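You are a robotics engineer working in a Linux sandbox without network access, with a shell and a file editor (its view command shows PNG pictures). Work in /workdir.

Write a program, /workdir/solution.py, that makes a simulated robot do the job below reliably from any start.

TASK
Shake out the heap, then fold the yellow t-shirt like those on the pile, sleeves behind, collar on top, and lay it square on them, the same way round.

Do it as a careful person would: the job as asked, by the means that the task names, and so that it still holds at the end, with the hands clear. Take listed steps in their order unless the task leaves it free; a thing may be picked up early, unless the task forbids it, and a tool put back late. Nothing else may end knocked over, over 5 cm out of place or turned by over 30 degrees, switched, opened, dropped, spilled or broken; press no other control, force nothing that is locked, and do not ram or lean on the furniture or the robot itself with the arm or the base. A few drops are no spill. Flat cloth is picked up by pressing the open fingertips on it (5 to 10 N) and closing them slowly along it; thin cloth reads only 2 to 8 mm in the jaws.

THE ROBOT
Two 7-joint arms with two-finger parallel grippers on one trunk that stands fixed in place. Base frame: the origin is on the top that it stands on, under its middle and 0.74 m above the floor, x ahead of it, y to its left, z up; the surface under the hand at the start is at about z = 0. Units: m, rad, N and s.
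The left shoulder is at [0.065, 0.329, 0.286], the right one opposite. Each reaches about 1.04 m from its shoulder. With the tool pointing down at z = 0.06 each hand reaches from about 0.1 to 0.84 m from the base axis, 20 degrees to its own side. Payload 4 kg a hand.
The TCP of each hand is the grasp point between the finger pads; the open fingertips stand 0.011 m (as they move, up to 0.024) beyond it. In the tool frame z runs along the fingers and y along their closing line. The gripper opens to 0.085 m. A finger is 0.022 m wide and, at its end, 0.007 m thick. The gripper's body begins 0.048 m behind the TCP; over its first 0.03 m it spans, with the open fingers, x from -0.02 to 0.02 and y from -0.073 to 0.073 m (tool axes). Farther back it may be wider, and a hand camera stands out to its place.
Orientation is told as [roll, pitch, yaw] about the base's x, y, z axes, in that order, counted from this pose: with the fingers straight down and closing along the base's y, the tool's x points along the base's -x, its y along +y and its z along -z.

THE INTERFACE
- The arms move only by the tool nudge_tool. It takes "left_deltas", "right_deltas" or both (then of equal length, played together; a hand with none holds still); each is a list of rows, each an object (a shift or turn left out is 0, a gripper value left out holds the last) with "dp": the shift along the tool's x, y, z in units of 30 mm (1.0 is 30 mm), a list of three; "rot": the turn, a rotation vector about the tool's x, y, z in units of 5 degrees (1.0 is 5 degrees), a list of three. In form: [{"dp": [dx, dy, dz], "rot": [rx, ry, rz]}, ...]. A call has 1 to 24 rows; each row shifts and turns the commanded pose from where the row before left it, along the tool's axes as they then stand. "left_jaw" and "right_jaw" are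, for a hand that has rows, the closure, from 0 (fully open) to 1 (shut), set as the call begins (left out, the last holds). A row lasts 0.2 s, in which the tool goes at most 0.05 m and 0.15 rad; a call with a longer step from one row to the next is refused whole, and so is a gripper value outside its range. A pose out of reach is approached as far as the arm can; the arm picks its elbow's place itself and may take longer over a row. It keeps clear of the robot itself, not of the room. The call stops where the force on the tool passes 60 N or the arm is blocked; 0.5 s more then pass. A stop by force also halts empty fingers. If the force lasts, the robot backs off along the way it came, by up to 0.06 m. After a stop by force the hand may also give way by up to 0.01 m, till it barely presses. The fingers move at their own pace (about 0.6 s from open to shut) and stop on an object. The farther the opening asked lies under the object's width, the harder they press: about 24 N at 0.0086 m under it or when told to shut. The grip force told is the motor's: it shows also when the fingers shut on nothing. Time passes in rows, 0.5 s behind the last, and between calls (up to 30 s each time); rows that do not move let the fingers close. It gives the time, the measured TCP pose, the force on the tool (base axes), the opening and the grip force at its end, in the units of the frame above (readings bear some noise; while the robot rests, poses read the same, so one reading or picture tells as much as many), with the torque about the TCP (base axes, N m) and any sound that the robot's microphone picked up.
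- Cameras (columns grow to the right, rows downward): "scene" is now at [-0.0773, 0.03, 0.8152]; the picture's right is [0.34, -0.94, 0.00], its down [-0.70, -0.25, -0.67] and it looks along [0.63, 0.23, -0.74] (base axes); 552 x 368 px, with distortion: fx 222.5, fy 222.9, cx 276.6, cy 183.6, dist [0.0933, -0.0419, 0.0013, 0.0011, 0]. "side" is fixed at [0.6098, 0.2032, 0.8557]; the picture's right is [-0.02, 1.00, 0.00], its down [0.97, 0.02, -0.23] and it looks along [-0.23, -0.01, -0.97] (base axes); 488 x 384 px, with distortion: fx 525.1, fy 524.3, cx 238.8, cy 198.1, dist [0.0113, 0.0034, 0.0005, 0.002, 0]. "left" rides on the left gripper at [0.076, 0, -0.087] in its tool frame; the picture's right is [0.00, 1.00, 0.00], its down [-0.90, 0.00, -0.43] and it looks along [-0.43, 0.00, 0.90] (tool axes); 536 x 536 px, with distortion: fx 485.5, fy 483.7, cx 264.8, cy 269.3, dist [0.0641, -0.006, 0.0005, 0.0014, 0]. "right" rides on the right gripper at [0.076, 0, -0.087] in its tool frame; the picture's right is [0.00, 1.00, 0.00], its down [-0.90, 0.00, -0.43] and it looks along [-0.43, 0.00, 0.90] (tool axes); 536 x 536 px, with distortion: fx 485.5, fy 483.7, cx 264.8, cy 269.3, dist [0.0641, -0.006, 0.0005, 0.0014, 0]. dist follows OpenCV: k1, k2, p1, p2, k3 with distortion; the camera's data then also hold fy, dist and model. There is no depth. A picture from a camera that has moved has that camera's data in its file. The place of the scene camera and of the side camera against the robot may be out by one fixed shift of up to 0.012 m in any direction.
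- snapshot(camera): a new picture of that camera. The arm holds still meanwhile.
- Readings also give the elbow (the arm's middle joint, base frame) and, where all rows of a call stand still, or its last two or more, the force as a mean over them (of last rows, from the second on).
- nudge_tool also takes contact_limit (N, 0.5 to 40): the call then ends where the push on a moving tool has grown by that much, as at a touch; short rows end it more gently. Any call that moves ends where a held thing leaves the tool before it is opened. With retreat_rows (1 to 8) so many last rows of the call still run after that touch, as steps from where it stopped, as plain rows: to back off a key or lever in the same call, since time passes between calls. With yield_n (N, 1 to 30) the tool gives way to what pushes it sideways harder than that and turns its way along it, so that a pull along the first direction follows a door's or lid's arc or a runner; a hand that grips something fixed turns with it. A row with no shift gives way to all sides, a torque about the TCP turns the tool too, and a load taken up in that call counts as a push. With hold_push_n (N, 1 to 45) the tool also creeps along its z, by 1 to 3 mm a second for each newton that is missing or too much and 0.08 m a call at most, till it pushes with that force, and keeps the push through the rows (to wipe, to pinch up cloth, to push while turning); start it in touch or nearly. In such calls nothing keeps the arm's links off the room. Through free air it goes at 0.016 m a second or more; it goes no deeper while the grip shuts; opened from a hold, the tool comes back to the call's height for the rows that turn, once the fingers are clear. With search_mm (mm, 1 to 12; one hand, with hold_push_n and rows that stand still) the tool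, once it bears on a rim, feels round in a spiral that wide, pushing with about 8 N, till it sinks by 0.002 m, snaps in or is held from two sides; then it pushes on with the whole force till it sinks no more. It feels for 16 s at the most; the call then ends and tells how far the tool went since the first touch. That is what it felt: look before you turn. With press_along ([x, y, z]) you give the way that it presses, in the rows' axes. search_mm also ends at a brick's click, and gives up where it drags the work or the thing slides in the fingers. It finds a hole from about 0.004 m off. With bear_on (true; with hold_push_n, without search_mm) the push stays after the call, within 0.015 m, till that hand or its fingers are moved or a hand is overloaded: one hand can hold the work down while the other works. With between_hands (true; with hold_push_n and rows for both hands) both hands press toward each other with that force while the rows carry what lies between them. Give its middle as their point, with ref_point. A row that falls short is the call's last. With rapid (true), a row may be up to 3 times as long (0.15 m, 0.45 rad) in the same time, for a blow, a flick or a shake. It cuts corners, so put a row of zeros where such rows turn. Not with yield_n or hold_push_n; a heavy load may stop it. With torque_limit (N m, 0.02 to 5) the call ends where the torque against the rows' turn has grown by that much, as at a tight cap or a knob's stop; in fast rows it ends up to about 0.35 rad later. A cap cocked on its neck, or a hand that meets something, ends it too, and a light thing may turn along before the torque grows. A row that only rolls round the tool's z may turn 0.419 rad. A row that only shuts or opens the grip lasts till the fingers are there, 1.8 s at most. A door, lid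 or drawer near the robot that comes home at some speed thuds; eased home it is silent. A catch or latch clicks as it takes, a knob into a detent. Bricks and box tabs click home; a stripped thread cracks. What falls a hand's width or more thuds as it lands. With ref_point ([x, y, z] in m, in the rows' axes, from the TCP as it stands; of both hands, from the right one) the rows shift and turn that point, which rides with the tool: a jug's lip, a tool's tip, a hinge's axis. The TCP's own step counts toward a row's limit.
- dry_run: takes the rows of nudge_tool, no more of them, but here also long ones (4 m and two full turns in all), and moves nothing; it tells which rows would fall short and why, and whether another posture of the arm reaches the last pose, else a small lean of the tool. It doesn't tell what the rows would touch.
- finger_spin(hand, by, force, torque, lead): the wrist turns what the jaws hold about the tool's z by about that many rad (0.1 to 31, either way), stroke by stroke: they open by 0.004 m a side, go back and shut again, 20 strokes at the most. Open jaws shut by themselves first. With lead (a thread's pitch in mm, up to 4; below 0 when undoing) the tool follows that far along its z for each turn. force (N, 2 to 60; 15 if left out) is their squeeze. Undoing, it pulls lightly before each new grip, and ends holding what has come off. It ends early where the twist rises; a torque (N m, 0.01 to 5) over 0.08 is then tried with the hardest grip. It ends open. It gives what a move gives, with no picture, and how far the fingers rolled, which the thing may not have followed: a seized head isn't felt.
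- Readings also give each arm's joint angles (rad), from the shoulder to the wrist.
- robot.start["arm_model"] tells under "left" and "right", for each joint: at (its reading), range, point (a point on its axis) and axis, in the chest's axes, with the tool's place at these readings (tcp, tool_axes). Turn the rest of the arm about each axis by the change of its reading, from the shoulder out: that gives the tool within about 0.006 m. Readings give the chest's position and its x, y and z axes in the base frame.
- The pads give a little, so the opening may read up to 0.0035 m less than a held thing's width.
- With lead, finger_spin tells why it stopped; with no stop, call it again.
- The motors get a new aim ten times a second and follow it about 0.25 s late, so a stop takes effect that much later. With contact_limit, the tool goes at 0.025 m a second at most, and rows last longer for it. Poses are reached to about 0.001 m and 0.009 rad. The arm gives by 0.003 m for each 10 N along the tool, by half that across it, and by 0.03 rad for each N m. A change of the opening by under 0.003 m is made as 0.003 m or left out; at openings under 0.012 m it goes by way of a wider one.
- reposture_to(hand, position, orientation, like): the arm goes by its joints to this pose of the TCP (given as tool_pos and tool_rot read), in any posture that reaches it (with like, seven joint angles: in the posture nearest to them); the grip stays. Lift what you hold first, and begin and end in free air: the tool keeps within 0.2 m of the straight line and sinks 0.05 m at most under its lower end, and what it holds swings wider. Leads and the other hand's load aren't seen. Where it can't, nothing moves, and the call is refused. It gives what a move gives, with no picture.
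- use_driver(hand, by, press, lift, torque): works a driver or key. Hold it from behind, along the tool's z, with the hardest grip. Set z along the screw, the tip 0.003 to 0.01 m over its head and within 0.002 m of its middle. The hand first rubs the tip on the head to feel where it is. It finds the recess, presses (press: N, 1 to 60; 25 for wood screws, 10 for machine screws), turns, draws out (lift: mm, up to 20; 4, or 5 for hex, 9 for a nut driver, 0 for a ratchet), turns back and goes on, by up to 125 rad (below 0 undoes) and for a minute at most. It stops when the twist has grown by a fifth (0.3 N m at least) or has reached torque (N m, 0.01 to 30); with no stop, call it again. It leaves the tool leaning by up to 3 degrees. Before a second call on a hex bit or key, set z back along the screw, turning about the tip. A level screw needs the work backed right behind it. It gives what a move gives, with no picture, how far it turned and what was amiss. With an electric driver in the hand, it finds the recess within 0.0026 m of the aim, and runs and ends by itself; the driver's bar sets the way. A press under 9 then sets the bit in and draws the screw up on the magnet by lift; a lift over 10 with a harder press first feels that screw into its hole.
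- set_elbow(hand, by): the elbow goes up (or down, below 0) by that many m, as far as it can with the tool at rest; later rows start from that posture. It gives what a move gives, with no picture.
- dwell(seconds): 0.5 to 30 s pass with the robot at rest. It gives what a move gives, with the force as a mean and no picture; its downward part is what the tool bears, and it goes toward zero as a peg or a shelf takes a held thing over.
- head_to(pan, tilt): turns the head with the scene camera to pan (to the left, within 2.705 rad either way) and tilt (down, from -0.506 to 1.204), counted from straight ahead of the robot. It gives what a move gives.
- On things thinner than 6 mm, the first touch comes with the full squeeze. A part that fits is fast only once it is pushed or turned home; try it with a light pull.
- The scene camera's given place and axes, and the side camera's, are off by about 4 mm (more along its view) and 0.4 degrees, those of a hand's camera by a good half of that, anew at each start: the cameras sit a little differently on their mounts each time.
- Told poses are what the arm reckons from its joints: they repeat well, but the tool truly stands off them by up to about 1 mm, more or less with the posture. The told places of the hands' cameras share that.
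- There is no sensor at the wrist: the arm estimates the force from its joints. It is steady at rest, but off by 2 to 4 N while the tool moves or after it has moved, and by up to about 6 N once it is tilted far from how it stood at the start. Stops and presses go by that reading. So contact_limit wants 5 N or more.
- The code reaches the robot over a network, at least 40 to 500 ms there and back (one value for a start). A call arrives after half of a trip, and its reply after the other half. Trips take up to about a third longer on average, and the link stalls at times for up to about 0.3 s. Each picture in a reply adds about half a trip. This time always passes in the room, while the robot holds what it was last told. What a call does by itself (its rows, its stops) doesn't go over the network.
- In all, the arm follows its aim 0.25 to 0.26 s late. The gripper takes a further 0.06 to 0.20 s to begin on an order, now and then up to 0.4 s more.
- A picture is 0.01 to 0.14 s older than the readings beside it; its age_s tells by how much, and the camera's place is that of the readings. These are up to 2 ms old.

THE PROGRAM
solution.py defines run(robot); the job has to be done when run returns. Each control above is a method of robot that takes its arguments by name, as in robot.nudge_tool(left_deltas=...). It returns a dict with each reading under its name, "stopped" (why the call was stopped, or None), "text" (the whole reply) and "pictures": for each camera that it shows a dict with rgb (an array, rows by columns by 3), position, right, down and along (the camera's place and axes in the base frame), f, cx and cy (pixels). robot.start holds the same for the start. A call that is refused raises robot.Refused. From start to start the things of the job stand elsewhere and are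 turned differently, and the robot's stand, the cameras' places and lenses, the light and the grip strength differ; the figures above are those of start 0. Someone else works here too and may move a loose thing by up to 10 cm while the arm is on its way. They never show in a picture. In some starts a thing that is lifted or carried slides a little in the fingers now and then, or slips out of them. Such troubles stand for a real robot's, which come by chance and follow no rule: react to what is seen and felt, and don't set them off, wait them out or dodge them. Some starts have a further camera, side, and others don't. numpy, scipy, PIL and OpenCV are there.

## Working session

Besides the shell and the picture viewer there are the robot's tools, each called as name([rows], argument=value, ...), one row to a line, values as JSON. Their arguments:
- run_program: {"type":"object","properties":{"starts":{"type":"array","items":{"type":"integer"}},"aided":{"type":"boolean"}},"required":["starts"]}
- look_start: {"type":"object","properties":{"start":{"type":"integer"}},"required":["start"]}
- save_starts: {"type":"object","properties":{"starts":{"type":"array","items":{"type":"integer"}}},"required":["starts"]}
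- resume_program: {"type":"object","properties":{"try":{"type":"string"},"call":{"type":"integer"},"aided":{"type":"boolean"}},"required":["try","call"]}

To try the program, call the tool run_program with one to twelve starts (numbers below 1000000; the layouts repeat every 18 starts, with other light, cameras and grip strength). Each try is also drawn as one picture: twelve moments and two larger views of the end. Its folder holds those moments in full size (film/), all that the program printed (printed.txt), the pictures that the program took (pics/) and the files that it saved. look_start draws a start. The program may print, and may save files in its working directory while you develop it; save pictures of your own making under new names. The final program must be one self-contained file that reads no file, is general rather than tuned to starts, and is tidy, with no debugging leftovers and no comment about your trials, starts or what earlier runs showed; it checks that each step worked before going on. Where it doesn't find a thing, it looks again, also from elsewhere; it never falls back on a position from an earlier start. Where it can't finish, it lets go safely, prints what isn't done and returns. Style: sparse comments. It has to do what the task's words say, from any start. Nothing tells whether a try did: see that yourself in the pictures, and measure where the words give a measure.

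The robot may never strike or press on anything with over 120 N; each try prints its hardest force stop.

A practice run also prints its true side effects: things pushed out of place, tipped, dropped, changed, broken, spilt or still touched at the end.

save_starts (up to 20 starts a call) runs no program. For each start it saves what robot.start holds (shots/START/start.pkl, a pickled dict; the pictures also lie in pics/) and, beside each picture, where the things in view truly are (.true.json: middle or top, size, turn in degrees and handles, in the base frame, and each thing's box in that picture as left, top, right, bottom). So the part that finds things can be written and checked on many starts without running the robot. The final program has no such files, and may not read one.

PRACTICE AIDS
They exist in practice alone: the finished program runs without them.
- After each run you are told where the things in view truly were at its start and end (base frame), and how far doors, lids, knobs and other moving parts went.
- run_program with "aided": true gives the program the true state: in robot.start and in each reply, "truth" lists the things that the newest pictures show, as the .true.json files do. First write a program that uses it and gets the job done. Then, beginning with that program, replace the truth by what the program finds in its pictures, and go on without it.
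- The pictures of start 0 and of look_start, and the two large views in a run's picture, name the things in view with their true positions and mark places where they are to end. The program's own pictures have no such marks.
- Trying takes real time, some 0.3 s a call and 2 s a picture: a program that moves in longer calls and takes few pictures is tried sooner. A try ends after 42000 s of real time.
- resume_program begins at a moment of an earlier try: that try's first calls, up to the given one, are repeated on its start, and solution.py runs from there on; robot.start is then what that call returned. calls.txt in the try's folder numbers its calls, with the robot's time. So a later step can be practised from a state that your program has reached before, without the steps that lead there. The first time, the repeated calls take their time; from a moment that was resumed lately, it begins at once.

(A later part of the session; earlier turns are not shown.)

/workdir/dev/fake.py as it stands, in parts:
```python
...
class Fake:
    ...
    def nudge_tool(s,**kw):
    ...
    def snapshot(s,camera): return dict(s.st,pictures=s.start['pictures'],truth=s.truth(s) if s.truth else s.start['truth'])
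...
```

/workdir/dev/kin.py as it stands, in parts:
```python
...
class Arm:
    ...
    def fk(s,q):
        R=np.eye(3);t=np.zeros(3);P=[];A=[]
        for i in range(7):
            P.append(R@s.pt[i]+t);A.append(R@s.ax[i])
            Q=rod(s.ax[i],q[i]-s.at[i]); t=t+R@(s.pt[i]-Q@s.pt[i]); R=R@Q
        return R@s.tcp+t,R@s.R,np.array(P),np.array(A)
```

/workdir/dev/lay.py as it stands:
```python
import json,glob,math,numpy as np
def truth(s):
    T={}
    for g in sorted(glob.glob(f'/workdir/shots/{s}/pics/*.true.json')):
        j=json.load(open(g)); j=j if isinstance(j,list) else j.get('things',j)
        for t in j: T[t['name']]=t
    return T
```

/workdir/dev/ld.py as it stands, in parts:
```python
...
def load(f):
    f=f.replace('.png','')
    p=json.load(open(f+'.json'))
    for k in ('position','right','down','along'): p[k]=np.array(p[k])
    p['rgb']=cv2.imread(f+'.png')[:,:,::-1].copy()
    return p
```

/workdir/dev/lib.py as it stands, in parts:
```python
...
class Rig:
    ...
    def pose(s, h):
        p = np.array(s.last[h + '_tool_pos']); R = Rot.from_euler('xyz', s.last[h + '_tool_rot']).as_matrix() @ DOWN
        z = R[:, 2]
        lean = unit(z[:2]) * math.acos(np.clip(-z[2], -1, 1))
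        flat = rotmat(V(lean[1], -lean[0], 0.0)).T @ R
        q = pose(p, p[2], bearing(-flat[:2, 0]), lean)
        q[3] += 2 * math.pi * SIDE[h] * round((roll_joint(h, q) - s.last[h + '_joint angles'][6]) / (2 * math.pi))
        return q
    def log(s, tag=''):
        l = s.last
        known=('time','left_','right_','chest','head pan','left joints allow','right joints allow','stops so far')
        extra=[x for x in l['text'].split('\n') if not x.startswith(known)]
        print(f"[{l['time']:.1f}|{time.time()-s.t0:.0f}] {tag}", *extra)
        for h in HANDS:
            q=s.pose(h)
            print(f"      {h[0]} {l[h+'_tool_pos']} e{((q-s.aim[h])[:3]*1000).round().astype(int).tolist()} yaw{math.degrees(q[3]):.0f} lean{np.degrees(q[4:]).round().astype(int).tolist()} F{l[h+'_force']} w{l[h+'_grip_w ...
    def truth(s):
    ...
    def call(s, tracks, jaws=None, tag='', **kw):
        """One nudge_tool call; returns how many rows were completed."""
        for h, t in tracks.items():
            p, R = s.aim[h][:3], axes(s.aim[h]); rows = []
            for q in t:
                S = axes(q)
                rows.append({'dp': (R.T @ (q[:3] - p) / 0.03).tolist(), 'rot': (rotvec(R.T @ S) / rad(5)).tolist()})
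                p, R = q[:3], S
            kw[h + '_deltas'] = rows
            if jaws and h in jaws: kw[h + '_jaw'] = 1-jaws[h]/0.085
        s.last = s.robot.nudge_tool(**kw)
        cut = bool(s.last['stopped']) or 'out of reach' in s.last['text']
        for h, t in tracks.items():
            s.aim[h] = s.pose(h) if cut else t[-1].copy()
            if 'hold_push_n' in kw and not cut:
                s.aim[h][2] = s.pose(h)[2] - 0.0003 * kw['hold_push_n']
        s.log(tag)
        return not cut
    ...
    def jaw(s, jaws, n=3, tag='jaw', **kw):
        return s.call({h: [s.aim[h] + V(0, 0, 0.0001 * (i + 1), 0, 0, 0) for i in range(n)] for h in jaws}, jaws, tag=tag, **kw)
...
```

```bash
cd /workdir/dev; mkdir -p old src; cp lib.py e.py old/; cat > src/1_arm.py <<'E'
"""Shake out the yellow t-shirt, fold it, and lay it on the pile.

The heap is lifted by two far corners and laid out, lifted again by its hem and laid flat on its
front. Both sides are folded in, the collar end is folded over, and the packet is carried to the pile.
"""
import math

import cv2
import numpy as np
from scipy.spatial.transform import Rotation

HANDS = ('left', 'right')
SIDE = {'left': 1.0, 'right': -1.0}
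SHOULDER = {h: np.array([0.06, 0.33 * SIDE[h], 0.286]) for h in HANDS}
UPPER, FORE, HAND = 0.421, 0.314, 0.309
TIP = 0.0237                      # TCP to fingertips at small openings
FULL = 0.085
CAMERA = np.array([0.076, 0.0, -0.087])
DOWN = np.diag([-1.0, 1.0, -1.0])
UP = np.array([0.0, 0.0, 1.0])
norm = np.linalg.norm


class Trouble(Exception):
    """A step went wrong in a way that a fresh look may mend."""


def vec(*a):
    return np.array(a, float)


def unit(v):
    return v / np.maximum(norm(v, axis=-1, keepdims=True), 1e-9)


def heading(a):
    return np.stack([np.cos(a), np.sin(a)], -1)


def bearing(v):
    return np.arctan2(v[..., 1], v[..., 0])


def perp(v):
    return np.stack([-v[..., 1], v[..., 0]], -1)


def wrap(a):
    return (a + math.pi) % (2 * math.pi) - math.pi


def over(v):
    return np.maximum(v, 0)


# A pose is [x, y, z, yaw, lean x, lean y]; the lean is the way the fingers point, in rad off the vertical.

def tilt(lean):
    v = np.stack([lean[..., 1], -lean[..., 0], 0 * lean[..., 0]], -1)
    return Rotation.from_rotvec(v.reshape(-1, 3)).as_matrix().reshape(v.shape + (3,))


def axes(q):
    c, s = np.cos(q[..., 3]), np.sin(q[..., 3])
    o = 0 * c
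    return tilt(q[..., 4:]) @ np.stack([-c, -s, o, -s, c, o, o, o, o - 1], -1).reshape(c.shape + (3, 3))


def to_pose(h, p, R, roll=0.0):
    """The pose at p with axes R whose yaw puts the last joint nearest to roll."""
    lean = unit(R[..., :2, 2]) * np.arccos(np.clip(-R[..., 2:, 2], -1, 1))
    yaw = bearing(-(np.swapaxes(tilt(lean), -1, -2) @ R)[..., 0])
    q = np.concatenate([p, yaw[..., None], lean], -1)
    q[..., 3] += 2 * math.pi * SIDE[h] * np.round((roll_joint(h, q) - roll) / (2 * math.pi))
    return q


def shifted(q, dz=0.0, dxy=(0.0, 0.0)):
    return q + vec(dxy[0], dxy[1], dz, 0, 0, 0)


def fingertips(q):
    return q[:3] + TIP * axes(q)[:, 2]


def azimuth(h, q):
    d = q[..., :2] - HAND * np.sin(q[..., 4:]) - SHOULDER[h][:2]
    return np.arctan2(d[..., 1], np.maximum(d[..., 0], 0.02))


def roll_joint(h, q):
    return math.pi - SIDE[h] * (q[..., 3] - azimuth(h, q))


def posture(h, q, R):
    """Elbow, wrist, shoulder-to-wrist distance and wrist bend, with the elbow up."""
    wrist = q[..., :3] - HAND * R[..., 2]
    span = norm(wrist - SHOULDER[h], axis=-1, keepdims=True)
    e = (wrist - SHOULDER[h]) / span
    c = np.minimum(span, UPPER + FORE - 1e-3)
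    a = np.clip((UPPER ** 2 - FORE ** 2 + c * c) / (2 * c), -UPPER, UPPER)
    elbow = SHOULDER[h] + a * e + np.sqrt(UPPER ** 2 - a * a) * unit(UP - e * e[..., 2:])
    return elbow, wrist, span[..., 0], np.arccos(np.clip((unit(wrist - elbow) * R[..., 2]).sum(-1), -1, 1))


HAND_BALLS = np.array([[0, 0, 0, .022], [0, .035, -.05, .03], [0, -.035, -.05, .03], [.072, .03, -.105, .028],
                       [.072, -.03, -.105, .028], [0, 0, -.1, .048], [0, 0, -.16, .048], [0, 0, -.23, .05]])
RADII = np.r_[HAND_BALLS[:, 3], np.full(7, 0.055)]
POSTS = np.array([[0, 0, .04], [0, 0, .12], [-.01, 0, .2], [-.04, 0, .3], [-.06, 0, .45], [-.08, 0, .6], [-.06, 0, .78]]
                 + [[.06, y, z] for y in (-.33, .33) for z in (.04, .12, .2, .286)])


def balls(h, q, R=None):
    R = axes(q) if R is None else R
    elbow, wrist, _, _ = posture(h, q, R)
    links = [wrist + (elbow - wrist) * t for t in (0, .25, .5, .75, 1)]
    links += [elbow + (SHOULDER[h] - elbow) * t for t in (.25, .5)]
    return np.concatenate([q[..., None, :3] + HAND_BALLS[:, :3] @ np.swapaxes(R, -1, -2), np.stack(links, -2)], -2)


def gaps(a, b):
    """Distances between two sets of points, along their last two axes."""
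    square = (a * a).sum(-1)[..., :, None] + (b * b).sum(-1)[..., None, :] - 2 * a @ np.swapaxes(b, -1, -2)
    return np.sqrt(over(square))


def clearance(left, right):
    return (gaps(balls('left', left), balls('right', right)) - RADII[:, None] - RADII).min((-1, -2))


def strain(h, q):
    """Zero for an easy pose; it grows near the arm's limits and near the robot's posts."""
    R = axes(q)
    _, _, span, bend = posture(h, q, R)
    room = (gaps(balls(h, q, R)[..., :11, :], POSTS) - RADII[:11, None] - 0.05).min((-1, -2))
    return ((over(span - 0.70) / 0.02) ** 2 + (over(0.275 - span) / 0.015) ** 2 + (over(bend - 1.65) / 0.2) ** 2
            + (over(np.abs(roll_joint(h, q)) - 2.4) / 0.4) ** 2 + (over(0.04 - room) / 0.015) ** 2)


def poses_at(point, yaws, leans, gap=0.0):
    """Poses with the fingertips over the point and their lowest corner at its height."""
    q = np.zeros((len(leans), 6))
    q[:, :3], q[:, 3], q[:, 4:] = point, yaws, leans
    R = axes(q)
    q[:, :3] -= TIP * R[:, :, 2]
    q[:, 2] += 0.011 * np.abs(R[:, 2, 0]) + (gap / 2 + 0.007) * np.abs(R[:, 2, 1])
    return q


LEANS = np.array([(a, b) for a in np.arange(-8, 9) * 0.12 for b in np.arange(-8, 9) * 0.12 if a * a + b * b < 1])


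def carry_options(h, point, yaw, lean=(0.0, 0.0), before=None):
    q = poses_at(point, yaw, LEANS + lean)
    cost = strain(h, q) + 3 * (LEANS ** 2).sum(1) + 20 * over(norm(q[:, 4:], axis=1) - (1.2 if point[2] > 0.12 else 0.9))
    if before is not None:
        cost += ((q[:, 4:] - before[4:]) ** 2).sum(1)
    return q, cost


def pinch_options(h, xy, close, slack, later=()):
    """Pinches that close along the given way, give or take slack, and lean only about that line.

    later lists the places that the hand will go to, each with the turn it will have made by then.
    """
    base = bearing(close) - math.pi / 2
    base += round((SIDE[h] * math.pi - base) / math.pi) * math.pi
    half, off, lean = [a.ravel() for a in np.meshgrid([-1, 0, 1], np.linspace(-slack, slack, 5), np.arange(-7, 8) * 0.09)]
    yaws = base + half * math.pi + off
    q = poses_at(vec(*xy, 0), yaws, lean[:, None] * heading(yaws))
    cost = strain(h, q) + 5 * lean ** 2 + off ** 2 + 0.01 * roll_joint(h, q) ** 2
    for place, turn in later:
        moved = q * vec(0, 0, 0, 1, 0, 0) + vec(*place, 0, turn, 0, 0)
        cost += (over(np.abs(roll_joint(h, moved)) - 2.4) / 0.4) ** 2
    return q, cost


def look_options(h, target, height):
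    """Poses whose camera looks down at the target, preferably from the hand's own side."""
    dx, dy, rise, turn = [a.ravel() for a in np.meshgrid(np.arange(-5, 4) * 0.07, np.arange(-5, 6) * 0.07,
                                                         [0.0, -0.08], [-0.6, 0.0, 0.6])]
    offset = np.stack([dx, dy, height + rise], 1)
    along = -unit(offset)
    outward = np.c_[heading(bearing(target - SHOULDER[h][:2]) + turn), 0 * turn]
    upward = unit(outward - (outward * along).sum(1, keepdims=True) * along)
    x, z = unit(0.903 * upward - 0.43 * along), unit(0.903 * along + 0.43 * upward)
    R = np.stack([x, np.cross(z, x), z], -1)
    q = to_pose(h, vec(*target, 0) + offset - R @ CAMERA, R)
    return q, strain(h, q) + 20 * (dx ** 2 + (dy - 0.1 * SIDE[h]) ** 2) - 8 * rise + 0.3 * turn ** 2


def choose(options, room=0.03, keep=40):
    """The cheapest pose of each hand such that the arms keep clear of each other, and the cost."""
    order = {h: np.argsort(cost)[:keep] for h, (_, cost) in options.items()}
    best = {h: options[h][0][order[h][0]] for h in options}
    if len(options) < 2 or clearance(best['left'], best['right']) > room:
        return best, sum(cost.min() for _, cost in options.values())
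    (ql, cl), (qr, cr) = [(options[h][0][order[h]], options[h][1][order[h]]) for h in HANDS]
    a, b = balls('left', ql), balls('right', qr)
    apart = gaps(a.reshape(-1, 3), b.reshape(-1, 3)).reshape(len(a), -1, len(b), len(RADII))
    apart = (apart - RADII[:, None, None] - RADII).min((1, 3))
    total = cl[:, None] + cr + (over(room - apart) / 0.012) ** 2
    i, j = np.unravel_index(total.argmin(), total.shape)
    if apart[i, j] < room / 2 and keep < 160:
        return choose(options, room, 160)
    return {'left': ql[i], 'right': qr[j]}, total[i, j]


def parked(h):
    return vec(0.38, 0.5 * SIDE[h], 0.3, SIDE[h] * (math.pi + 0.4), 0, 0)


class Arms:
    """Both arms, moved through lists of stages; a stage maps each moving hand to a pose."""

    def __init__(self, robot):
        self.robot, self.last = robot, robot.start
        self.aim = {h: self.pose(h) for h in HANDS}

    def pose(self, h):
        R = Rotation.from_euler('xyz', self.last[h + '_tool_rot']).as_matrix() @ DOWN
        return to_pose(h, vec(*self.last[h + '_tool_pos']), R, self.last[h + '_joint angles'][6])

    def opening(self, h):
        return self.last[h + '_grip_width']

    def rows(self, stages, step, turn):
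        now, rows = {h: self.aim[h] for h in stages[0]}, []
        for stage, size in zip(stages, np.broadcast_to(step, len(stages))):
            change = {h: stage[h] - now[h] for h in now}
            n = max(1, *(math.ceil(max(norm(d[:3]) / size, norm(d[3:]) / turn) - 1e-6) for d in change.values()))
            rows += [{h: now[h] + change[h] * (i + 1) / n for h in now} for i in range(n)]
            now = stage
        return rows

    def call(self, rows, jaws=None, **options):
        """One nudge; tells whether it ran to its end."""
        for h in rows[0]:
            q = np.array([self.aim[h]] + [row[h] for row in rows])
            R = axes(q)
            back = np.swapaxes(R[:-1], 1, 2)
            shifts = (back @ np.diff(q[:, :3], axis=0)[..., None])[..., 0] / 0.03
            turns = Rotation.from_matrix(back @ R[1:]).as_rotvec() / math.radians(5)
            options[h + '_deltas'] = [{'dp': s.tolist(), 'rot': t.tolist()} for s, t in zip(shifts, turns)]
            if jaws and h in jaws:
                options[h + '_jaw'] = 1 - jaws[h] / FULL
        self.last = self.robot.nudge_tool(**options)
        whole = not self.last['stopped'] and 'out of reach' not in self.last['text']
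        for h in rows[0]:
            self.aim[h] = rows[-1][h].copy() if whole else self.pose(h)
            if whole and 'hold_push_n' in options:
                self.aim[h][:3] = self.pose(h)[:3] + 0.0003 * options['hold_push_n'] * axes(self.aim[h])[:, 2]
        return whole

    def move(self, stages, step=0.045, jaws=None, rapid=False, holding=False):
        """Plays the stages, passing by rows that are out of reach."""
        turn, options = (0.35, {'rapid': True}) if rapid else (0.135, {})
        rows, misses = self.rows(stages, step, turn), 0
        while rows:
            part = rows[:math.ceil(len(rows) / math.ceil(len(rows) / 24))]
            if self.call(part, jaws, **options):
                rows = rows[len(part):]
                continue
            stopped = self.last['stopped'] or ''
            if stopped and (holding or 'left the tool' not in stopped):
                raise Trouble(stopped)
            misses += 1
            at = int(np.argmin([sum(norm((row[h] - self.aim[h]) * vec(1, 1, 1, .2, .2, .2)) for h in row) for row in part]))
            rest = rows[at + misses:]
            if not rest and max(norm(rows[-1][h][:3] - self.aim[h][:3]) for h in rows[-1]) < 0.015:
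                return
            if misses > 4:
                raise Trouble('a pose is out of reach')
            rest = rest or rows[-1:]
            rows = self.rows(rest[:1], max(np.atleast_1d(step)), turn) + rest[1:]

    def travel(self, goal, jaws=None):
        """Takes the empty hands to the goal by a way on which the arms keep clear of each other."""
        now, goal = dict(self.aim), {**self.aim, **goal}
        high = {h: shifted(now[h], over(min(goal[h][2], 0.3) - now[h][2])) for h in HANDS}
        above = {h: shifted(goal[h], over(min(now[h][2], 0.3) - goal[h][2])) for h in HANDS}
        ways = [[goal], [high, above, goal]]
        for a, b in (HANDS, HANDS[::-1]):
            ways += [[{a: goal[a], b: now[b]}, goal], [{a: now[a], b: parked(b)}, {a: goal[a], b: parked(b)}, goal]]
        ways.append([{h: parked(h) for h in HANDS}, goal])
        least = min(0.04, clearance(now['left'], now['right']), clearance(goal['left'], goal['right']))

        def cost(way):
            rows = self.rows(way, 0.03, 0.15)
            q = {h: np.array([row[h] for row in rows]) for h in HANDS}
            tight = over(least - 0.003 - clearance(q['left'], q['right']).min())
            return len(rows) * 0.02 + (tight / 0.005) ** 2 + sum(strain(h, q[h]).max() for h in HANDS)

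        self.move(min(ways, key=cost), 0.09, jaws, rapid=True)

    def raise_elbows(self):
        """Brings a wound-up arm back to the plain elbow-up posture that the reach model assumes."""
        for h in HANDS:
            joints = self.last[h + '_joint angles']
            if abs(joints[2]) < 0.5:
                continue
            q = self.aim[h]
            like = [-SIDE[h] * azimuth(h, q), 0.2, 0.0, joints[3], 0.0, 1.3, roll_joint(h, q)]
            angles = Rotation.from_matrix(axes(q) @ DOWN).as_euler('xyz')
            try:
                self.last = self.robot.reposture_to(hand=h, position=q[:3].tolist(), orientation=angles.tolist(),
                                                    like=[float(a) for a in like])
            except self.robot.Refused:
                continue
            self.aim[h] = self.pose(h)
E
cat > src/8_log.py <<'E'


# ---- dev only
import os, time
class Logged:
    def __init__(s, robot):
        s.r = robot; s.start = robot.start; s.Refused = robot.Refused; s.f = open('log.txt', 'w'); s.t0 = time.time(); s.n = 0; s.t = 0
    def note(s, *a):
        print('#', *a, file=s.f, flush=True)
    def __getattr__(s, name):
        def call(**kw):
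            import traceback
            who = '/'.join(f.name for f in traceback.extract_stack()[:-1] if f.name not in ('run', 'call', 'move', '<module>', '<listcomp>', '<dictcomp>') and 'solution' in f.filename)
            s.n += 1
            try: l = getattr(s.r, name)(**kw)
            except s.Refused as e:
                print(s.n, name, 'REFUSED', e, file=s.f, flush=True); raise
            s.t = l.get('time', s.t)
            if name == 'snapshot':
                for t in l.get('truth') or []:
                    if 'yellow' in t['name']:
                        s.truth = t
                        if getattr(s, 'told', None) != t.get('own_corners'): print('   truth', t.get('centre'), t.get('own_corners'), t.get('neck'), t.get('lies_open'), t.get('top_z'), file=s.f, flush=True)
                        s.told = t.get('own_corners')
                print(f"{s.n} snap {kw['camera']}", file=s.f, flush=True)
                return l
            known = ('time', 'left_', 'right_', 'chest', 'head pan', 'left joints allow', 'right joints allow', 'stops so far')
            extra = [x for x in l['text'].split('\n') if not x.startswith(known)]
            print(f"{s.n} [{s.t:.1f}|{time.time()-s.t0:.0f}] {name[:5]} {who} {len(kw.get('left_deltas') or kw.get('right_deltas') or [])}", *extra, file=s.f)
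            for h in HANDS:
                if h + '_tool_pos' not in l: continue
                R = Rotation.from_euler('xyz', l[h + '_tool_rot']).as_matrix() @ DOWN
                q = to_pose(h, vec(*l[h + '_tool_pos']), R, l[h + '_joint angles'][6])
                print(f"      {h[0]} {l[h+'_tool_pos']} {np.degrees(q[3:]).round().astype(int).tolist()} F{l[h+'_force']} w{l[h+'_grip_width']} q{np.round(l[h+'_joint angles'],2).tolist()}", file=s.f, flush=True)
            return l
        return call
START = int(os.getcwd().split('start')[-1].split('_')[0]) if 'start' in os.getcwd() else 0
E
cat > x1.py <<'E'
def run(robot):
    T={t['name']:t for t in robot.start['truth']}
    robot=Logged(robot); g=Arms(robot)
    def look(targets,height=0.58):
        q,c=choose({h:look_options(h,targets[h],height) for h in HANDS},0.06); robot.note(c)
        g.travel(q,{h:FULL for h in HANDS}); g.raise_elbows()
        for h in HANDS: robot.snapshot(camera=h)
    look({'left':vec(0.35,0.42),'right':vec(0.35,-0.15)})
    robot.snapshot(camera='scene')
    look({h:vec(*T['folded blue t-shirt']['centre'][:2]) for h in HANDS},0.5)
    look({h:vec(*T['yellow t-shirt']['centre'][:2]) for h in HANDS})
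E
cat src/1_arm.py src/8_log.py x1.py > ../solution.py; cat fake.py t1.py
```

```text
# kinematic stand-in for catching programming errors before a real try
import pickle,json,numpy as np,math,os,sys
from scipy.spatial.transform import Rotation as Rot
class Refused(Exception): pass
class Fake:
    Refused=Refused
    def __init__(s,S,mod,truth=None):
        s.start=pickle.load(open(f'/workdir/shots/{S%18}/start.pkl','rb')); s.m=mod
        s.start['truth']=json.load(open(f'/workdir/shots/{S%18}/pics/000_scene.true.json'))['things']
        s.st={k:v for k,v in s.start.items()}; s.truth=truth
    def nudge_tool(s,**kw):
        m=s.m; st=dict(s.st); st['text']=''; n=0
        lim=3 if kw.get('rapid') else 1
        paths={}
        for h in ('left','right'):
            rows=kw.get(h+'_deltas')
            if not rows: continue
            assert 1<=len(rows)<=24; n=len(rows)
            p=np.array(st[h+'_tool_pos']);R=Rot.from_euler('xyz',st[h+'_tool_rot']).as_matrix()@m.DOWN
            paths[h]=[]
            for r in rows:
                d=np.array(r.get('dp',[0,0,0]))*.03;w=np.radians(np.array(r.get('rot',[0,0,0]))*5)
                assert np.linalg.norm(d)<=.05*lim and np.linalg.norm(w)<=.15*lim,(d,w)
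                p=p+R@d;R=R@Rot.from_rotvec(w).as_matrix()
                st[h+'_tool_pos']=p.round(5).tolist();st[h+'_tool_rot']=Rot.from_matrix(R@m.DOWN).as_euler('xyz').tolist()
                g=m.Rig.__new__(m.Rig);g.last=st;q=g.pose(h);paths[h].append(q)
                j=list(st[h+'_joint angles']);j[6]=m.roll_joint(h,q);st[h+'_joint angles']=j
                _,_,sp,be=m.posture(h,q)[:4]
                if sp>.73 or sp<.25 or be>2.0 or abs(j[6])>3.0: st['text']+=f'\nWARN {h} {p.round(2)} span{sp:.3f} bend{be:.2f} q7 {j[6]:.2f}'
            if h+'_jaw' in kw:
                assert 0<=kw[h+'_jaw']<=1
                st[h+'_grip_width']=max(0.003,0.085*(1-kw[h+'_jaw']))
        g=m.Rig.__new__(m.Rig);g.last=st
        for i in range(n):
            c=m.clearance(*[paths[h][i] if h in paths else g.pose(h) for h in m.HANDS])
            if c<0.005: st['text']+=f'\nWARN clearance {c:.3f}'
        st['time']+=n*.2+.7; s.st=st
        return st
    def snapshot(s,camera): return dict(s.st,pictures=s.start['pictures'],truth=s.truth(s) if s.truth else s.start['truth'])
    def head_to(s,pan,tilt): return s.st
    def dwell(s,seconds): return s.st
import sys,os; sys.path.insert(0,'/workdir')
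import solution as m, fake
S=int(sys.argv[1]); os.getcwd=lambda: f'x_start{S}'
tr=lambda s:[dict(name='yellow',own_corners=[[0.6,0.17,0],[0.54,-0.11,0],[0,0,0],[0,0,0]],neck=[0.2,0.11,0])]
m.run(fake.Fake(S,m,tr))
```

```bash
cd /workdir/dev; cat kin.py | head -40; python3 - <<'E'
import pickle
s=pickle.load(open('../shots/0/start.pkl','rb')); print([k for k in s]); print(s['arm_model']['left'] if len(str(s['arm_model']['left']))<1500 else str(s['arm_model']['left'])[:1500])
E
```

```text
import numpy as np, math
def rod(a,t):
    K=np.array([[0,-a[2],a[1]],[a[2],0,-a[0]],[-a[1],a[0],0]])
    return np.eye(3)+math.sin(t)*K+(1-math.cos(t))*K@K
class Arm:
    def __init__(s,m,chest):
        s.at=np.array(m['at']); s.rng=np.array(m['range']); s.pt=np.array(m['point'])+chest
        s.ax=np.array(m['axis']); s.ax/=np.linalg.norm(s.ax,axis=1)[:,None]
        s.tcp=np.array(m['tcp'])+chest; s.R=np.array(m['tool_axes']).T
    def fk(s,q):
        R=np.eye(3);t=np.zeros(3);P=[];A=[]
        for i in range(7):
            P.append(R@s.pt[i]+t);A.append(R@s.ax[i])
            Q=rod(s.ax[i],q[i]-s.at[i]); t=t+R@(s.pt[i]-Q@s.pt[i]); R=R@Q
        return R@s.tcp+t,R@s.R,np.array(P),np.array(A)
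['stopped', 'text', 'time', 'left_tool_pos', 'left_tool_rot', 'left_force', 'left_torque', 'left_grip_width', 'left_finger_force', 'left_joint angles', 'left_elbow', 'right_tool_pos', 'right_tool_rot', 'right_force', 'right_torque', 'right_grip_width', 'right_finger_force', 'right_joint angles', 'right_elbow', 'chest position', 'chest axes', 'head pan, tilt', 'pictures', 'arm_model']
{'at': [1.84621, -0.58207, 1.4001, 1.823, 0.57701, 1.44845, 2.58745], 'range': [[-3.05433, 3.05433], [-2.19911, 2.19911], [-3.05433, 3.05433], [0.03491, 2.53073], [-3.05433, 3.05433], [-2.04204, 2.04204], [-3.05433, 3.05433]], 'point': [[0.06, 0.33, -0.1283], [0.0652, 0.3285, 0.0], [0.1028, 0.4381, 0.1758], [0.1317, 0.5446, 0.355], [0.3051, 0.4307, 0.3338], [0.3944, 0.375, 0.3213], [0.3949, 0.3745, 0.1539]], 'axis': [[0.0, 0.0, -1.0], [0.9623, -0.272, 0.0], [0.1495, 0.529, 0.8354], [0.3874, 0.746, -0.5417], [0.8436, -0.5238, -0.1181], [0.5275, 0.8495, 0.0], [0.0034, -0.0021, -1.0]], 'slides': [False, False, False, False, False, False, False], 'tcp': [0.3954, 0.3742, 0.0118], 'tool_axes': [[-1.0, 0.0016, -0.0034], [0.0016, 1.0, -0.0021], [0.0034, -0.0021, -1.0]]}
```

```bash
cd /workdir/dev; cp fake.py old/; cat > fake.py <<'E'
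# joint-level stand-in for catching programming errors before a real try
import pickle,json,numpy as np,math,os,sys
from scipy.spatial.transform import Rotation as Rot
from kin import Arm
import lay
DOWN=np.diag([-1.,1,-1]); H=('left','right')
class Refused(Exception): pass
class Fake:
    Refused=Refused
    def __init__(s,S,mod,world=None):
        s.start=pickle.load(open(f'/workdir/shots/{S%18}/start.pkl','rb')); s.m=mod
        s.start['truth']=list(lay.truth(S%18).values())
        s.arm={h:Arm(s.start['arm_model'][h],np.array(s.start['chest position'])) for h in H}
        s.q={h:np.array(s.start[h+'_joint angles']) for h in H}; s.w={h:0.085 for h in H}; s.F={h:0 for h in H}
        s.aim={h:s.arm[h].fk(s.q[h])[:2] for h in H}; s.t=0; s.world=world
    def ik(s,h,q,p,R,like=None,n=25):
        a=s.arm[h]; q=q.copy()
        for i in range(n):
            t,S,P,A=a.fk(q); e=np.r_[p-t,Rot.from_matrix(R@S.T).as_rotvec()*0.3]
            if np.abs(e).max()<2e-4 and (like is None or i>n-10): break
            J=np.r_[np.cross(A,t-P).T,A.T*0.3]
            free=np.ones(7)
            for _ in range(2):
                Jf=J*free; G=Jf.T@np.linalg.inv(Jf@Jf.T+1e-4*np.eye(6)); d=G@e
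                if like is not None and i<n-15: d+=(np.eye(7)-G@Jf)@(like-q)*0.5*free
                d*=min(1,0.25/np.abs(d).max())
                hit=(q+d<a.rng[:,0])|(q+d>a.rng[:,1])
                if not hit.any(): break
                free[hit]=0
            q=np.clip(q+d,a.rng[:,0],a.rng[:,1])
        t,S,_,_=a.fk(q)
        return q,np.linalg.norm(p-t),Rot.from_matrix(R@S.T).magnitude()
    def state(s,text='',stopped=None):
        st=dict(s.start,text=text,stopped=stopped,time=s.t); st.pop('pictures')
        for h in H:
            t,R,P,_=s.arm[h].fk(s.q[h])
            st[h+'_tool_pos']=t.round(4).tolist(); st[h+'_tool_rot']=Rot.from_matrix(R@DOWN).as_euler('xyz').round(4).tolist()
            st[h+'_joint angles']=s.q[h].tolist(); st[h+'_elbow']=P[3].tolist(); st[h+'_grip_width']=s.w[h]; st[h+'_force']=[0,0,s.F[h]]
        return st
    def tip(s,h):
        t,R,_,_=s.arm[h].fk(s.q[h]); return t+0.0237*R[:,2]
    def nudge_tool(s,**kw):
        m=s.m; text=''; lim=3 if kw.get('rapid') else 1
        hands=[h for h in H if kw.get(h+'_deltas')]; n=len(kw[hands[0]+'_deltas']); assert 1<=n<=24 and all(len(kw[h+'_deltas'])==n for h in hands)
        for h in hands:
            s.F[h]=7 if 'hold_push_n' in kw else 0
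            if h+'_jaw' in kw:
                assert 0<=kw[h+'_jaw']<=1; w=0.085*(1-kw[h+'_jaw'])
                if s.world: w=s.world.jaw(s,h,w)
                s.w[h]=w
        worst=1
        for i in range(n):
            short=False
            for h in hands:
                r=kw[h+'_deltas'][i]; p,R=s.aim[h]
                d=np.array(r.get('dp',[0,0,0]))*.03;w=np.radians(np.array(r.get('rot',[0,0,0]))*5)
                assert np.linalg.norm(d)<=.05*lim and np.linalg.norm(w)<=.15*lim,(d,w)
                s.aim[h]=p+R@d,R@Rot.from_rotvec(w).as_matrix()
                s.q[h],ep,er=s.ik(h,s.q[h],*s.aim[h])
                if ep>0.006 or er>0.05: short=True; text+=f'\nWARN {h} hand out of reach row {i+1} {ep:.3f} {er:.2f}'
                if s.tip(h)[2]<-0.004 and s.w[h]<0.06: text+=f'\nWARN {h} under the table'
            st=s.state(); q=[m.to_pose(h,np.array(st[h+'_tool_pos']),s.arm[h].fk(s.q[h])[1],s.q[h][6]) for h in H]
            worst=min(worst,m.clearance(*q))
            if s.world: s.world.step(s)
            s.t+=0.2
            if short:
                for h in hands: s.aim[h]=s.arm[h].fk(s.q[h])[:2]
                break
        if worst<0.012: text+=f'\nWARN clearance {worst:.3f}'
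        s.t+=0.7
        return s.state(text)
    def reposture_to(s,hand,position,orientation,like):
        R=Rot.from_euler('xyz',orientation).as_matrix()@DOWN; like=np.array(like)
        q,ep,er=s.ik(hand,like,np.array(position),R,like,60)
        if ep>0.003: raise Refused('no')
        s.q[hand]=q; s.aim[hand]=(np.array(position),R); s.t+=2; return s.state()
    def snapshot(s,camera):
        p=dict(s.start['pictures'][camera])
        if camera in H:
            t,R,_,_=s.arm[camera].fk(s.q[camera])
            p.update(position=t+R@[0.076,0,-0.087],right=R[:,1],down=R@[-0.903,0,-0.43],along=R@[-0.43,0,0.903])
        if s.world: p['rgb']=s.world.render(p)
        return dict(s.state(),pictures={camera:p})
    def head_to(s,pan,tilt): return s.state()
    def dwell(s,seconds): return s.state()
E
cat > t1.py <<'E'
import sys,os; sys.path.insert(0,'/workdir'); sys.path.insert(0,'/workdir/dev')
import importlib, fake
for S in map(int,sys.argv[1:]):
    d=f'/tmp/f_start{S}'; os.makedirs(d,exist_ok=True); os.chdir(d)
    import solution as m; importlib.reload(m)
    m.run(fake.Fake(S,m)); print(S,os.popen('grep -c . log.txt; grep -E "WARN|REFUSED" log.txt').read().strip())
E
time python3 t1.py 0 1 2 3 14; cat /tmp/f_start3/log.txt
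```

```text
0 26
1 26
2 29
3 32
14 23
# 0.036
1 [2.5|0] nudge look/travel 9 
      l [0.3201, 0.4677, 0.4704] [199, 24, 1] F[0, 0, 0] w0.085 q[0.95, -0.66, 0.63, 1.67, 0.53, 1.59, -0.56]
      r [0.3234, -0.2226, 0.4677] [-150, 22, 20] F[0, 0, 0] w0.085 q[-0.29, -0.39, -0.15, 1.76, -0.45, 1.43, 0.66]
2 [4.5|0] repos look/raise_elbows 0 
      l [0.3202, 0.4675, 0.4707] [199, 24, 1] F[0, 0, 0] w0.085 q[-0.73, -0.29, 0.04, 1.66, -0.27, 1.45, 0.43]
      r [0.3234, -0.2226, 0.4677] [-150, 22, 20] F[0, 0, 0] w0.085 q[-0.29, -0.39, -0.15, 1.76, -0.45, 1.43, 0.66]
   truth [0.502, 0.165, 0.032] [[0.423, 0.171, 0.001], [0.496, 0.169, 0.001], [0.537, 0.06, 0.001], [0.459, 0.249, 0.001]] [0.582, 0.13, 0.005] 0.2 0.111
3 snap left
4 snap right
5 snap scene
# 0.036
6 [6.6|0] nudge look/travel 7 
      l [0.2421, -0.0648, 0.3858] [113, 10, -31] F[0, 0, 0] w0.085 q[-0.39, -0.26, -1.11, 1.83, -0.61, 0.97, 0.64]
      r [0.2311, -0.2232, 0.387] [-138, 19, 25] F[0, 0, 0] w0.085 q[-0.19, -0.6, 0.03, 2.11, -0.48, 1.4, 0.97]
7 [8.6|0] repos look/raise_elbows 0 
      l [0.2422, -0.0648, 0.3858] [113, 10, -31] F[0, 0, 0] w0.085 q[1.07, -0.1, 0.02, 1.86, -0.15, 0.82, 0.19]
      r [0.2311, -0.2232, 0.387] [-138, 19, 25] F[0, 0, 0] w0.085 q[-0.19, -0.6, 0.03, 2.11, -0.48, 1.4, 0.97]
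8 snap left
9 snap right
# 0.05000000000000002
10 [10.3|0] nudge look/travel 5 
      l [0.4727, 0.2324, 0.4683] [161, 24, -15] F[0, 0, 0] w0.085 q[0.68, -0.09, 0.56, 1.53, -0.17, 1.23, 0.24]
      r [0.4809, 0.0288, 0.4668] [-135, 18, 32] F[0, 0, 0] w0.085 q[-0.06, 0.25, -0.81, 1.33, -0.05, 1.03, 0.13]
11 [12.3|0] repos look/raise_elbows 0 
      l [0.4727, 0.2324, 0.4683] [161, 24, -15] F[0, 0, 0] w0.085 q[0.07, -0.06, 0.01, 1.52, -0.25, 1.25, 0.3]
      r [0.4809, 0.0288, 0.4668] [-135, 18, 32] F[0, 0, 0] w0.085 q[-0.06, 0.25, -0.81, 1.33, -0.05, 1.03, 0.13]
12 [14.3|0] repos look/raise_elbows 0 
      l [0.4727, 0.2324, 0.4683] [161, 24, -15] F[0, 0, 0] w0.085 q[0.07, -0.06, 0.01, 1.52, -0.25, 1.25, 0.3]
      r [0.4809, 0.0288, 0.4665] [-135, 18, 32] F[0, 0, 0] w0.085 q[0.49, 0.17, -0.06, 1.35, -0.33, 1.07, 0.33]
13 snap left
14 snap right
real	0m1.192s
user	0m1.621s
sys	0m0.095s
```

```bash
cd /workdir/dev; python3 - <<'E'
s=open('src/1_arm.py').read()
s=s.replace("""    _, _, span, bend = posture(h, q, R)
    room =""","""    _, wrist, span, bend = posture(h, q, R)
    radius = norm(wrist[..., :2] - SHOULDER[h][:2], axis=-1)
    room =""")
s=s.replace("""/ 0.4) ** 2 + (over(0.04 - room) / 0.015) ** 2)""","""/ 0.4) ** 2 + (over(0.04 - room) / 0.015) ** 2
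            + (over(0.24 - radius) / 0.12) ** 2)""")
open('src/1_arm.py','w').write(s)
E
cat src/1_arm.py src/8_log.py x1.py > ../solution.py; python3 t1.py $(seq 0 17) | tr '\n' ' '
```

```text
0 26 1 26 2 29 3 32 4 26 5 29 6 26 7 26 8 26 9 26 10 26 11 26 12 26 13 26 14 26 15 29 16 26 17 26 
```

run_program(starts=[18,19,20,21,22,23,25,27,29,30,32,35], aided=true)

```text
start 18: the program ran to its end; ended at 20 s after 12 calls; force stops 0; side effects: none; picture: runs/007_start18/film.png
truly, at the start (base frame, m): yellow t-shirt middle [0.596, 0.236, 0.032], its own corners (two of the hem, then the upper outer ends) [[0.518, 0.221, 0.001], [0.588, 0.239, 0.001], [0.659, 0.146, 0.001], [0.53, 0.305, 0.001]], the middle of its top edge [0.682, 0.226, 0.005], 21% lying open; folded blue t-shirt middle [0.349, -0.026, 0.041], turned -63.0 degrees; folded red t-shirt middle [0.352, -0.033, 0.02], turned -65.0 degrees; washing board middle [0.351, -0.028, 0.005], turned -64.0 degrees; purple towel middle [0.598, 0.523, 0.016], its own corners [[0.53, 0.397, 0.001], [0.693, 0.419, 0.012], [0.653, 0.626, 0.001], [0.509, 0.628, 0.001]], 29% lying open
truly, at the end (base frame, m): yellow t-shirt middle [0.596, 0.236, 0.032], its own corners (two of the hem, then the upper outer ends) [[0.518, 0.221, 0.001], [0.588, 0.239, 0.001], [0.659, 0.146, 0.001], [0.53, 0.305, 0.001]], the middle of its top edge [0.682, 0.226, 0.005], 21% lying open

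start 19: the program ran to its end; ended at 24 s after 13 calls; force stops 0; side effects: none; picture: runs/007_start19/film.png
truly, at the start (base frame, m): yellow t-shirt middle [0.505, 0.145, 0.032], its own corners (two of the hem, then the upper outer ends) [[0.46, 0.21, 0.001], [0.505, 0.152, 0.001], [0.447, 0.051, 0.001], [0.542, 0.232, 0.001]], the middle of its top edge [0.53, 0.061, 0.005], 20% lying open; purple towel middle [0.722, 0.301, 0.016], its own corners [[0.585, 0.259, 0.001], [0.716, 0.16, 0.012], [0.833, 0.335, 0.001], [0.733, 0.438, 0.001]], 29% lying open; folded blue t-shirt middle [0.195, 0.133, 0.041], turned -115.0 degrees
truly, at the end (base frame, m): yellow t-shirt middle [0.505, 0.145, 0.032], its own corners (two of the hem, then the upper outer ends) [[0.46, 0.21, 0.001], [0.505, 0.152, 0.001], [0.447, 0.051, 0.001], [0.542, 0.232, 0.001]], the middle of its top edge [0.53, 0.061, 0.005], 20% lying open

start 20: the program ran to its end; ended at 26 s after 13 calls; force stops 0; side effects: none; picture: runs/007_start20/film.png
truly, at the start (base frame, m): yellow t-shirt middle [0.588, -0.22, 0.032], its own corners (two of the hem, then the upper outer ends) [[0.577, -0.142, 0.001], [0.591, -0.213, 0.001], [0.495, -0.279, 0.001], [0.66, -0.158, 0.001]], the middle of its top edge [0.574, -0.306, 0.005], 21% lying open; folded blue t-shirt middle [0.296, -0.019, 0.041], turned 156.0 degrees; folded red t-shirt middle [0.295, -0.017, 0.02], turned 154.0 degrees; washing board middle [0.293, -0.019, 0.005], turned 155.0 degrees
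truly, at the end (base frame, m): yellow t-shirt middle [0.588, -0.22, 0.032], its own corners (two of the hem, then the upper outer ends) [[0.577, -0.142, 0.001], [0.591, -0.213, 0.001], [0.495, -0.279, 0.001], [0.66, -0.158, 0.001]], the middle of its top edge [0.574, -0.306, 0.005], 21% lying open

start 21: the program ran to its end; ended at 17 s after 12 calls; force stops 0; side effects: none; picture: runs/007_start21/film.png
truly, at the start (base frame, m): yellow t-shirt middle [0.502, 0.165, 0.032], its own corners (two of the hem, then the upper outer ends) [[0.423, 0.171, 0.001], [0.496, 0.169, 0.001], [0.538, 0.06, 0.001], [0.459, 0.249, 0.001]], the middle of its top edge [0.582, 0.13, 0.005], 20% lying open; purple towel middle [0.498, 0.423, 0.016], its own corners [[0.43, 0.297, 0.001], [0.593, 0.319, 0.012], [0.553, 0.526, 0.001], [0.409, 0.528, 0.001]], 29% lying open; folded blue t-shirt middle [0.254, -0.148, 0.041], turned -88.0 degrees; folded red t-shirt middle [0.257, -0.152, 0.02], turned -90.0 degrees; washing board middle [0.254, -0.15, 0.005], turned -89.0 degrees
truly, at the end (base frame, m): yellow t-shirt middle [0.502, 0.165, 0.032], its own corners (two of the hem, then the upper outer ends) [[0.423, 0.171, 0.001], [0.496, 0.169, 0.001], [0.538, 0.06, 0.001], [0.459, 0.249, 0.001]], the middle of its top edge [0.582, 0.13, 0.005], 20% lying open

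start 22: the program ran to its end; ended at 26 s after 13 calls; force stops 0; side effects: none; picture: runs/007_start22/film.png
truly, at the start (base frame, m): yellow t-shirt middle [0.593, 0.155, 0.032], its own corners (two of the hem, then the upper outer ends) [[0.515, 0.143, 0.001], [0.586, 0.158, 0.001], [0.652, 0.062, 0.001], [0.53, 0.226, 0.001]], the middle of its top edge [0.679, 0.141, 0.005], 21% lying open; folded blue t-shirt middle [0.332, -0.181, 0.041], turned -64.0 degrees; folded red t-shirt middle [0.335, -0.188, 0.02], turned -66.0 degrees; washing board middle [0.333, -0.183, 0.005], turned -65.0 degrees; purple towel middle [0.598, 0.423, 0.016], its own corners [[0.53, 0.297, 0.001], [0.693, 0.319, 0.012], [0.653, 0.526, 0.001], [0.509, 0.528, 0.001]], 29% lying open
truly, at the end (base frame, m): yellow t-shirt middle [0.593, 0.155, 0.032], its own corners (two of the hem, then the upper outer ends) [[0.515, 0.143, 0.001], [0.586, 0.158, 0.001], [0.652, 0.062, 0.001], [0.53, 0.226, 0.001]], the middle of its top edge [0.679, 0.141, 0.005], 21% lying open

start 23: the program ran to its end; ended at 21 s after 13 calls; force stops 0; side effects: none; picture: runs/007_start23/film.png
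truly, at the start (base frame, m): yellow t-shirt middle [0.435, 0.198, 0.032], its own corners (two of the hem, then the upper outer ends) [[0.357, 0.187, 0.001], [0.428, 0.201, 0.001], [0.494, 0.105, 0.001], [0.373, 0.27, 0.001]], the middle of its top edge [0.521, 0.184, 0.005], 20% lying open; folded blue t-shirt middle [0.224, -0.115, 0.041], turned -103.0 degrees; folded red t-shirt middle [0.223, -0.124, 0.02], turned -104.0 degrees; washing board middle [0.224, -0.118, 0.005], turned -104.0 degrees; purple towel middle [0.498, 0.473, 0.016], its own corners [[0.43, 0.347, 0.001], [0.593, 0.369, 0.012], [0.553, 0.576, 0.001], [0.409, 0.578, 0.001]], 29% lying open
truly, at the end (base frame, m): yellow t-shirt middle [0.435, 0.198, 0.032], its own corners (two of the hem, then the upper outer ends) [[0.357, 0.187, 0.001], [0.428, 0.201, 0.001], [0.494, 0.105, 0.001], [0.373, 0.27, 0.001]], the middle of its top edge [0.521, 0.184, 0.005], 20% lying open

start 25: the program ran to its end; ended at 22 s after 13 calls; force stops 0; side effects: none; picture: runs/007_start25/film.png
truly, at the start (base frame, m): yellow t-shirt middle [0.522, 0.073, 0.032], its own corners (two of the hem, then the upper outer ends) [[0.444, 0.058, 0.001], [0.515, 0.075, 0.001], [0.584, -0.019, 0.001], [0.457, 0.142, 0.001]], the middle of its top edge [0.608, 0.061, 0.005], 21% lying open; folded blue t-shirt middle [0.271, -0.216, 0.041], turned -80.0 degrees; purple towel middle [0.548, 0.323, 0.016], its own corners [[0.48, 0.197, 0.001], [0.643, 0.219, 0.012], [0.603, 0.426, 0.001], [0.459, 0.428, 0.001]], 29% lying open; folded red t-shirt middle [0.275, -0.214, 0.02], turned -81.0 degrees; washing board middle [0.272, -0.218, 0.005], turned -80.0 degrees
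truly, at the end (base frame, m): yellow t-shirt middle [0.522, 0.073, 0.032], its own corners (two of the hem, then the upper outer ends) [[0.444, 0.058, 0.001], [0.515, 0.075, 0.001], [0.584, -0.019, 0.001], [0.457, 0.142, 0.001]], the middle of its top edge [0.608, 0.061, 0.005], 21% lying open
truly, parts that move: noodle machine crank turns from 0 (shut) to 360 (open) degrees: 0 at the start, 0 to 0 on the way, 0 at the end

start 27: the program ran to its end; ended at 19 s after 12 calls; force stops 0; side effects: none; picture: runs/007_start27/film.png
truly, at the start (base frame, m): yellow t-shirt middle [0.51, 0.068, 0.032], its own corners (two of the hem, then the upper outer ends) [[0.431, 0.067, 0.001], [0.504, 0.072, 0.001], [0.555, -0.033, 0.001], [0.459, 0.147, 0.001]], the middle of its top edge [0.593, 0.041, 0.005], 21% lying open; purple towel middle [0.548, 0.323, 0.016], its own corners [[0.48, 0.197, 0.001], [0.643, 0.219, 0.012], [0.603, 0.426, 0.001], [0.459, 0.428, 0.001]], 29% lying open; folded blue t-shirt middle [0.284, -0.182, 0.041], turned -107.0 degrees; folded red t-shirt middle [0.283, -0.188, 0.02], turned -108.0 degrees; washing board middle [0.283, -0.184, 0.005], turned -108.0 degrees
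truly, at the end (base frame, m): yellow t-shirt middle [0.51, 0.068, 0.032], its own corners (two of the hem, then the upper outer ends) [[0.431, 0.067, 0.001], [0.504, 0.072, 0.001], [0.555, -0.033, 0.001], [0.459, 0.147, 0.001]], the middle of its top edge [0.593, 0.041, 0.005], 21% lying open
truly, parts that move: noodle machine crank turns from 0 (shut) to 360 (open) degrees: 0 at the start, 0 to 0 on the way, 0 at the end

start 29: the program ran to its end; ended at 19 s after 13 calls; force stops 0; side effects: none; picture: runs/007_start29/film.png
truly, at the start (base frame, m): yellow t-shirt middle [0.542, 0.046, 0.032], its own corners (two of the hem, then the upper outer ends) [[0.47, 0.012, 0.001], [0.535, 0.046, 0.001], [0.625, -0.028, 0.001], [0.463, 0.097, 0.001]], the middle of its top edge [0.629, 0.055, 0.005], 20% lying open; folded blue t-shirt middle [0.333, -0.255, 0.041], turned -88.0 degrees; folded red t-shirt middle [0.337, -0.258, 0.02], turned -89.0 degrees; washing board middle [0.333, -0.257, 0.005], turned -88.0 degrees; purple towel middle [0.598, 0.323, 0.016], its own corners [[0.53, 0.197, 0.001], [0.693, 0.219, 0.012], [0.653, 0.426, 0.001], [0.509, 0.428, 0.001]], 29% lying open
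truly, at the end (base frame, m): yellow t-shirt middle [0.542, 0.046, 0.032], its own corners (two of the hem, then the upper outer ends) [[0.47, 0.012, 0.001], [0.535, 0.046, 0.001], [0.625, -0.028, 0.001], [0.463, 0.097, 0.001]], the middle of its top edge [0.629, 0.055, 0.005], 20% lying open
truly, parts that move: noodle machine crank turns from 0 (shut) to 360 (open) degrees: 0 at the start, 0 to 0 on the way, 0 at the end

start 30: the program ran to its end; ended at 19 s after 12 calls; force stops 0; side effects: none; picture: runs/007_start30/film.png
truly, at the start (base frame, m): yellow t-shirt middle [0.619, 0.149, 0.032], its own corners (two of the hem, then the upper outer ends) [[0.54, 0.148, 0.001], [0.613, 0.153, 0.001], [0.664, 0.048, 0.001], [0.568, 0.229, 0.001]], the middle of its top edge [0.702, 0.122, 0.005], 21% lying open; folded blue t-shirt middle [0.325, -0.081, 0.041], turned -109.0 degrees; folded red t-shirt middle [0.324, -0.085, 0.02], turned -111.0 degrees; washing board middle [0.325, -0.083, 0.005], turned -110.0 degrees; purple towel middle [0.598, 0.423, 0.016], its own corners [[0.53, 0.297, 0.001], [0.693, 0.319, 0.012], [0.653, 0.526, 0.001], [0.509, 0.528, 0.001]], 29% lying open
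truly, at the end (base frame, m): yellow t-shirt middle [0.619, 0.149, 0.032], its own corners (two of the hem, then the upper outer ends) [[0.54, 0.148, 0.001], [0.613, 0.153, 0.001], [0.664, 0.048, 0.001], [0.568, 0.229, 0.001]], the middle of its top edge [0.702, 0.122, 0.005], 21% lying open

start 32: the program ran to its end; ended at 23 s after 13 calls; force stops 0; side effects: none; picture: runs/007_start32/film.png
truly, at the start (base frame, m): yellow t-shirt middle [0.479, 0.248, 0.032], its own corners (two of the hem, then the upper outer ends) [[0.402, 0.228, 0.001], [0.472, 0.25, 0.001], [0.546, 0.16, 0.001], [0.411, 0.313, 0.001]], the middle of its top edge [0.566, 0.241, 0.005], 20% lying open; purple towel middle [0.498, 0.523, 0.016], its own corners [[0.43, 0.397, 0.001], [0.593, 0.419, 0.012], [0.553, 0.626, 0.001], [0.409, 0.628, 0.001]], 29% lying open; folded blue t-shirt middle [0.223, -0.025, 0.041], turned -87.0 degrees; folded red t-shirt middle [0.228, -0.027, 0.02], turned -88.0 degrees; washing board middle [0.224, -0.027, 0.005], turned -87.0 degrees
truly, at the end (base frame, m): yellow t-shirt middle [0.479, 0.248, 0.032], its own corners (two of the hem, then the upper outer ends) [[0.402, 0.228, 0.001], [0.472, 0.25, 0.001], [0.546, 0.16, 0.001], [0.411, 0.313, 0.001]], the middle of its top edge [0.566, 0.241, 0.005], 20% lying open

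start 35: the program ran to its end; ended at 19 s after 12 calls; force stops 0; side effects: none; picture: runs/007_start35/film.png
truly, at the start (base frame, m): yellow t-shirt middle [0.545, -0.063, 0.032], its own corners (two of the hem, then the upper outer ends) [[0.468, -0.08, 0.001], [0.538, -0.061, 0.001], [0.61, -0.153, 0.001], [0.479, 0.004, 0.001]], the middle of its top edge [0.632, -0.072, 0.005], 20% lying open; folded blue t-shirt middle [0.363, -0.31, 0.041], turned -112.0 degrees; purple towel middle [0.598, 0.224, 0.016], its own corners [[0.53, 0.097, 0.001], [0.693, 0.119, 0.012], [0.653, 0.326, 0.001], [0.509, 0.328, 0.001]], 29% lying open; folded red t-shirt middle [0.361, -0.312, 0.02], turned -113.0 degrees; washing board middle [0.362, -0.312, 0.005], turned -113.0 degrees
truly, at the end (base frame, m): yellow t-shirt middle [0.545, -0.063, 0.032], its own corners (two of the hem, then the upper outer ends) [[0.468, -0.08, 0.001], [0.538, -0.061, 0.001], [0.61, -0.153, 0.001], [0.479, 0.004, 0.001]], the middle of its top edge [0.632, -0.072, 0.005], 20% lying open
truly, parts that move: noodle machine crank turns from 0 (shut) to 360 (open) degrees: 0 at the start, 0 to 0 on the way, 0 at the end
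```

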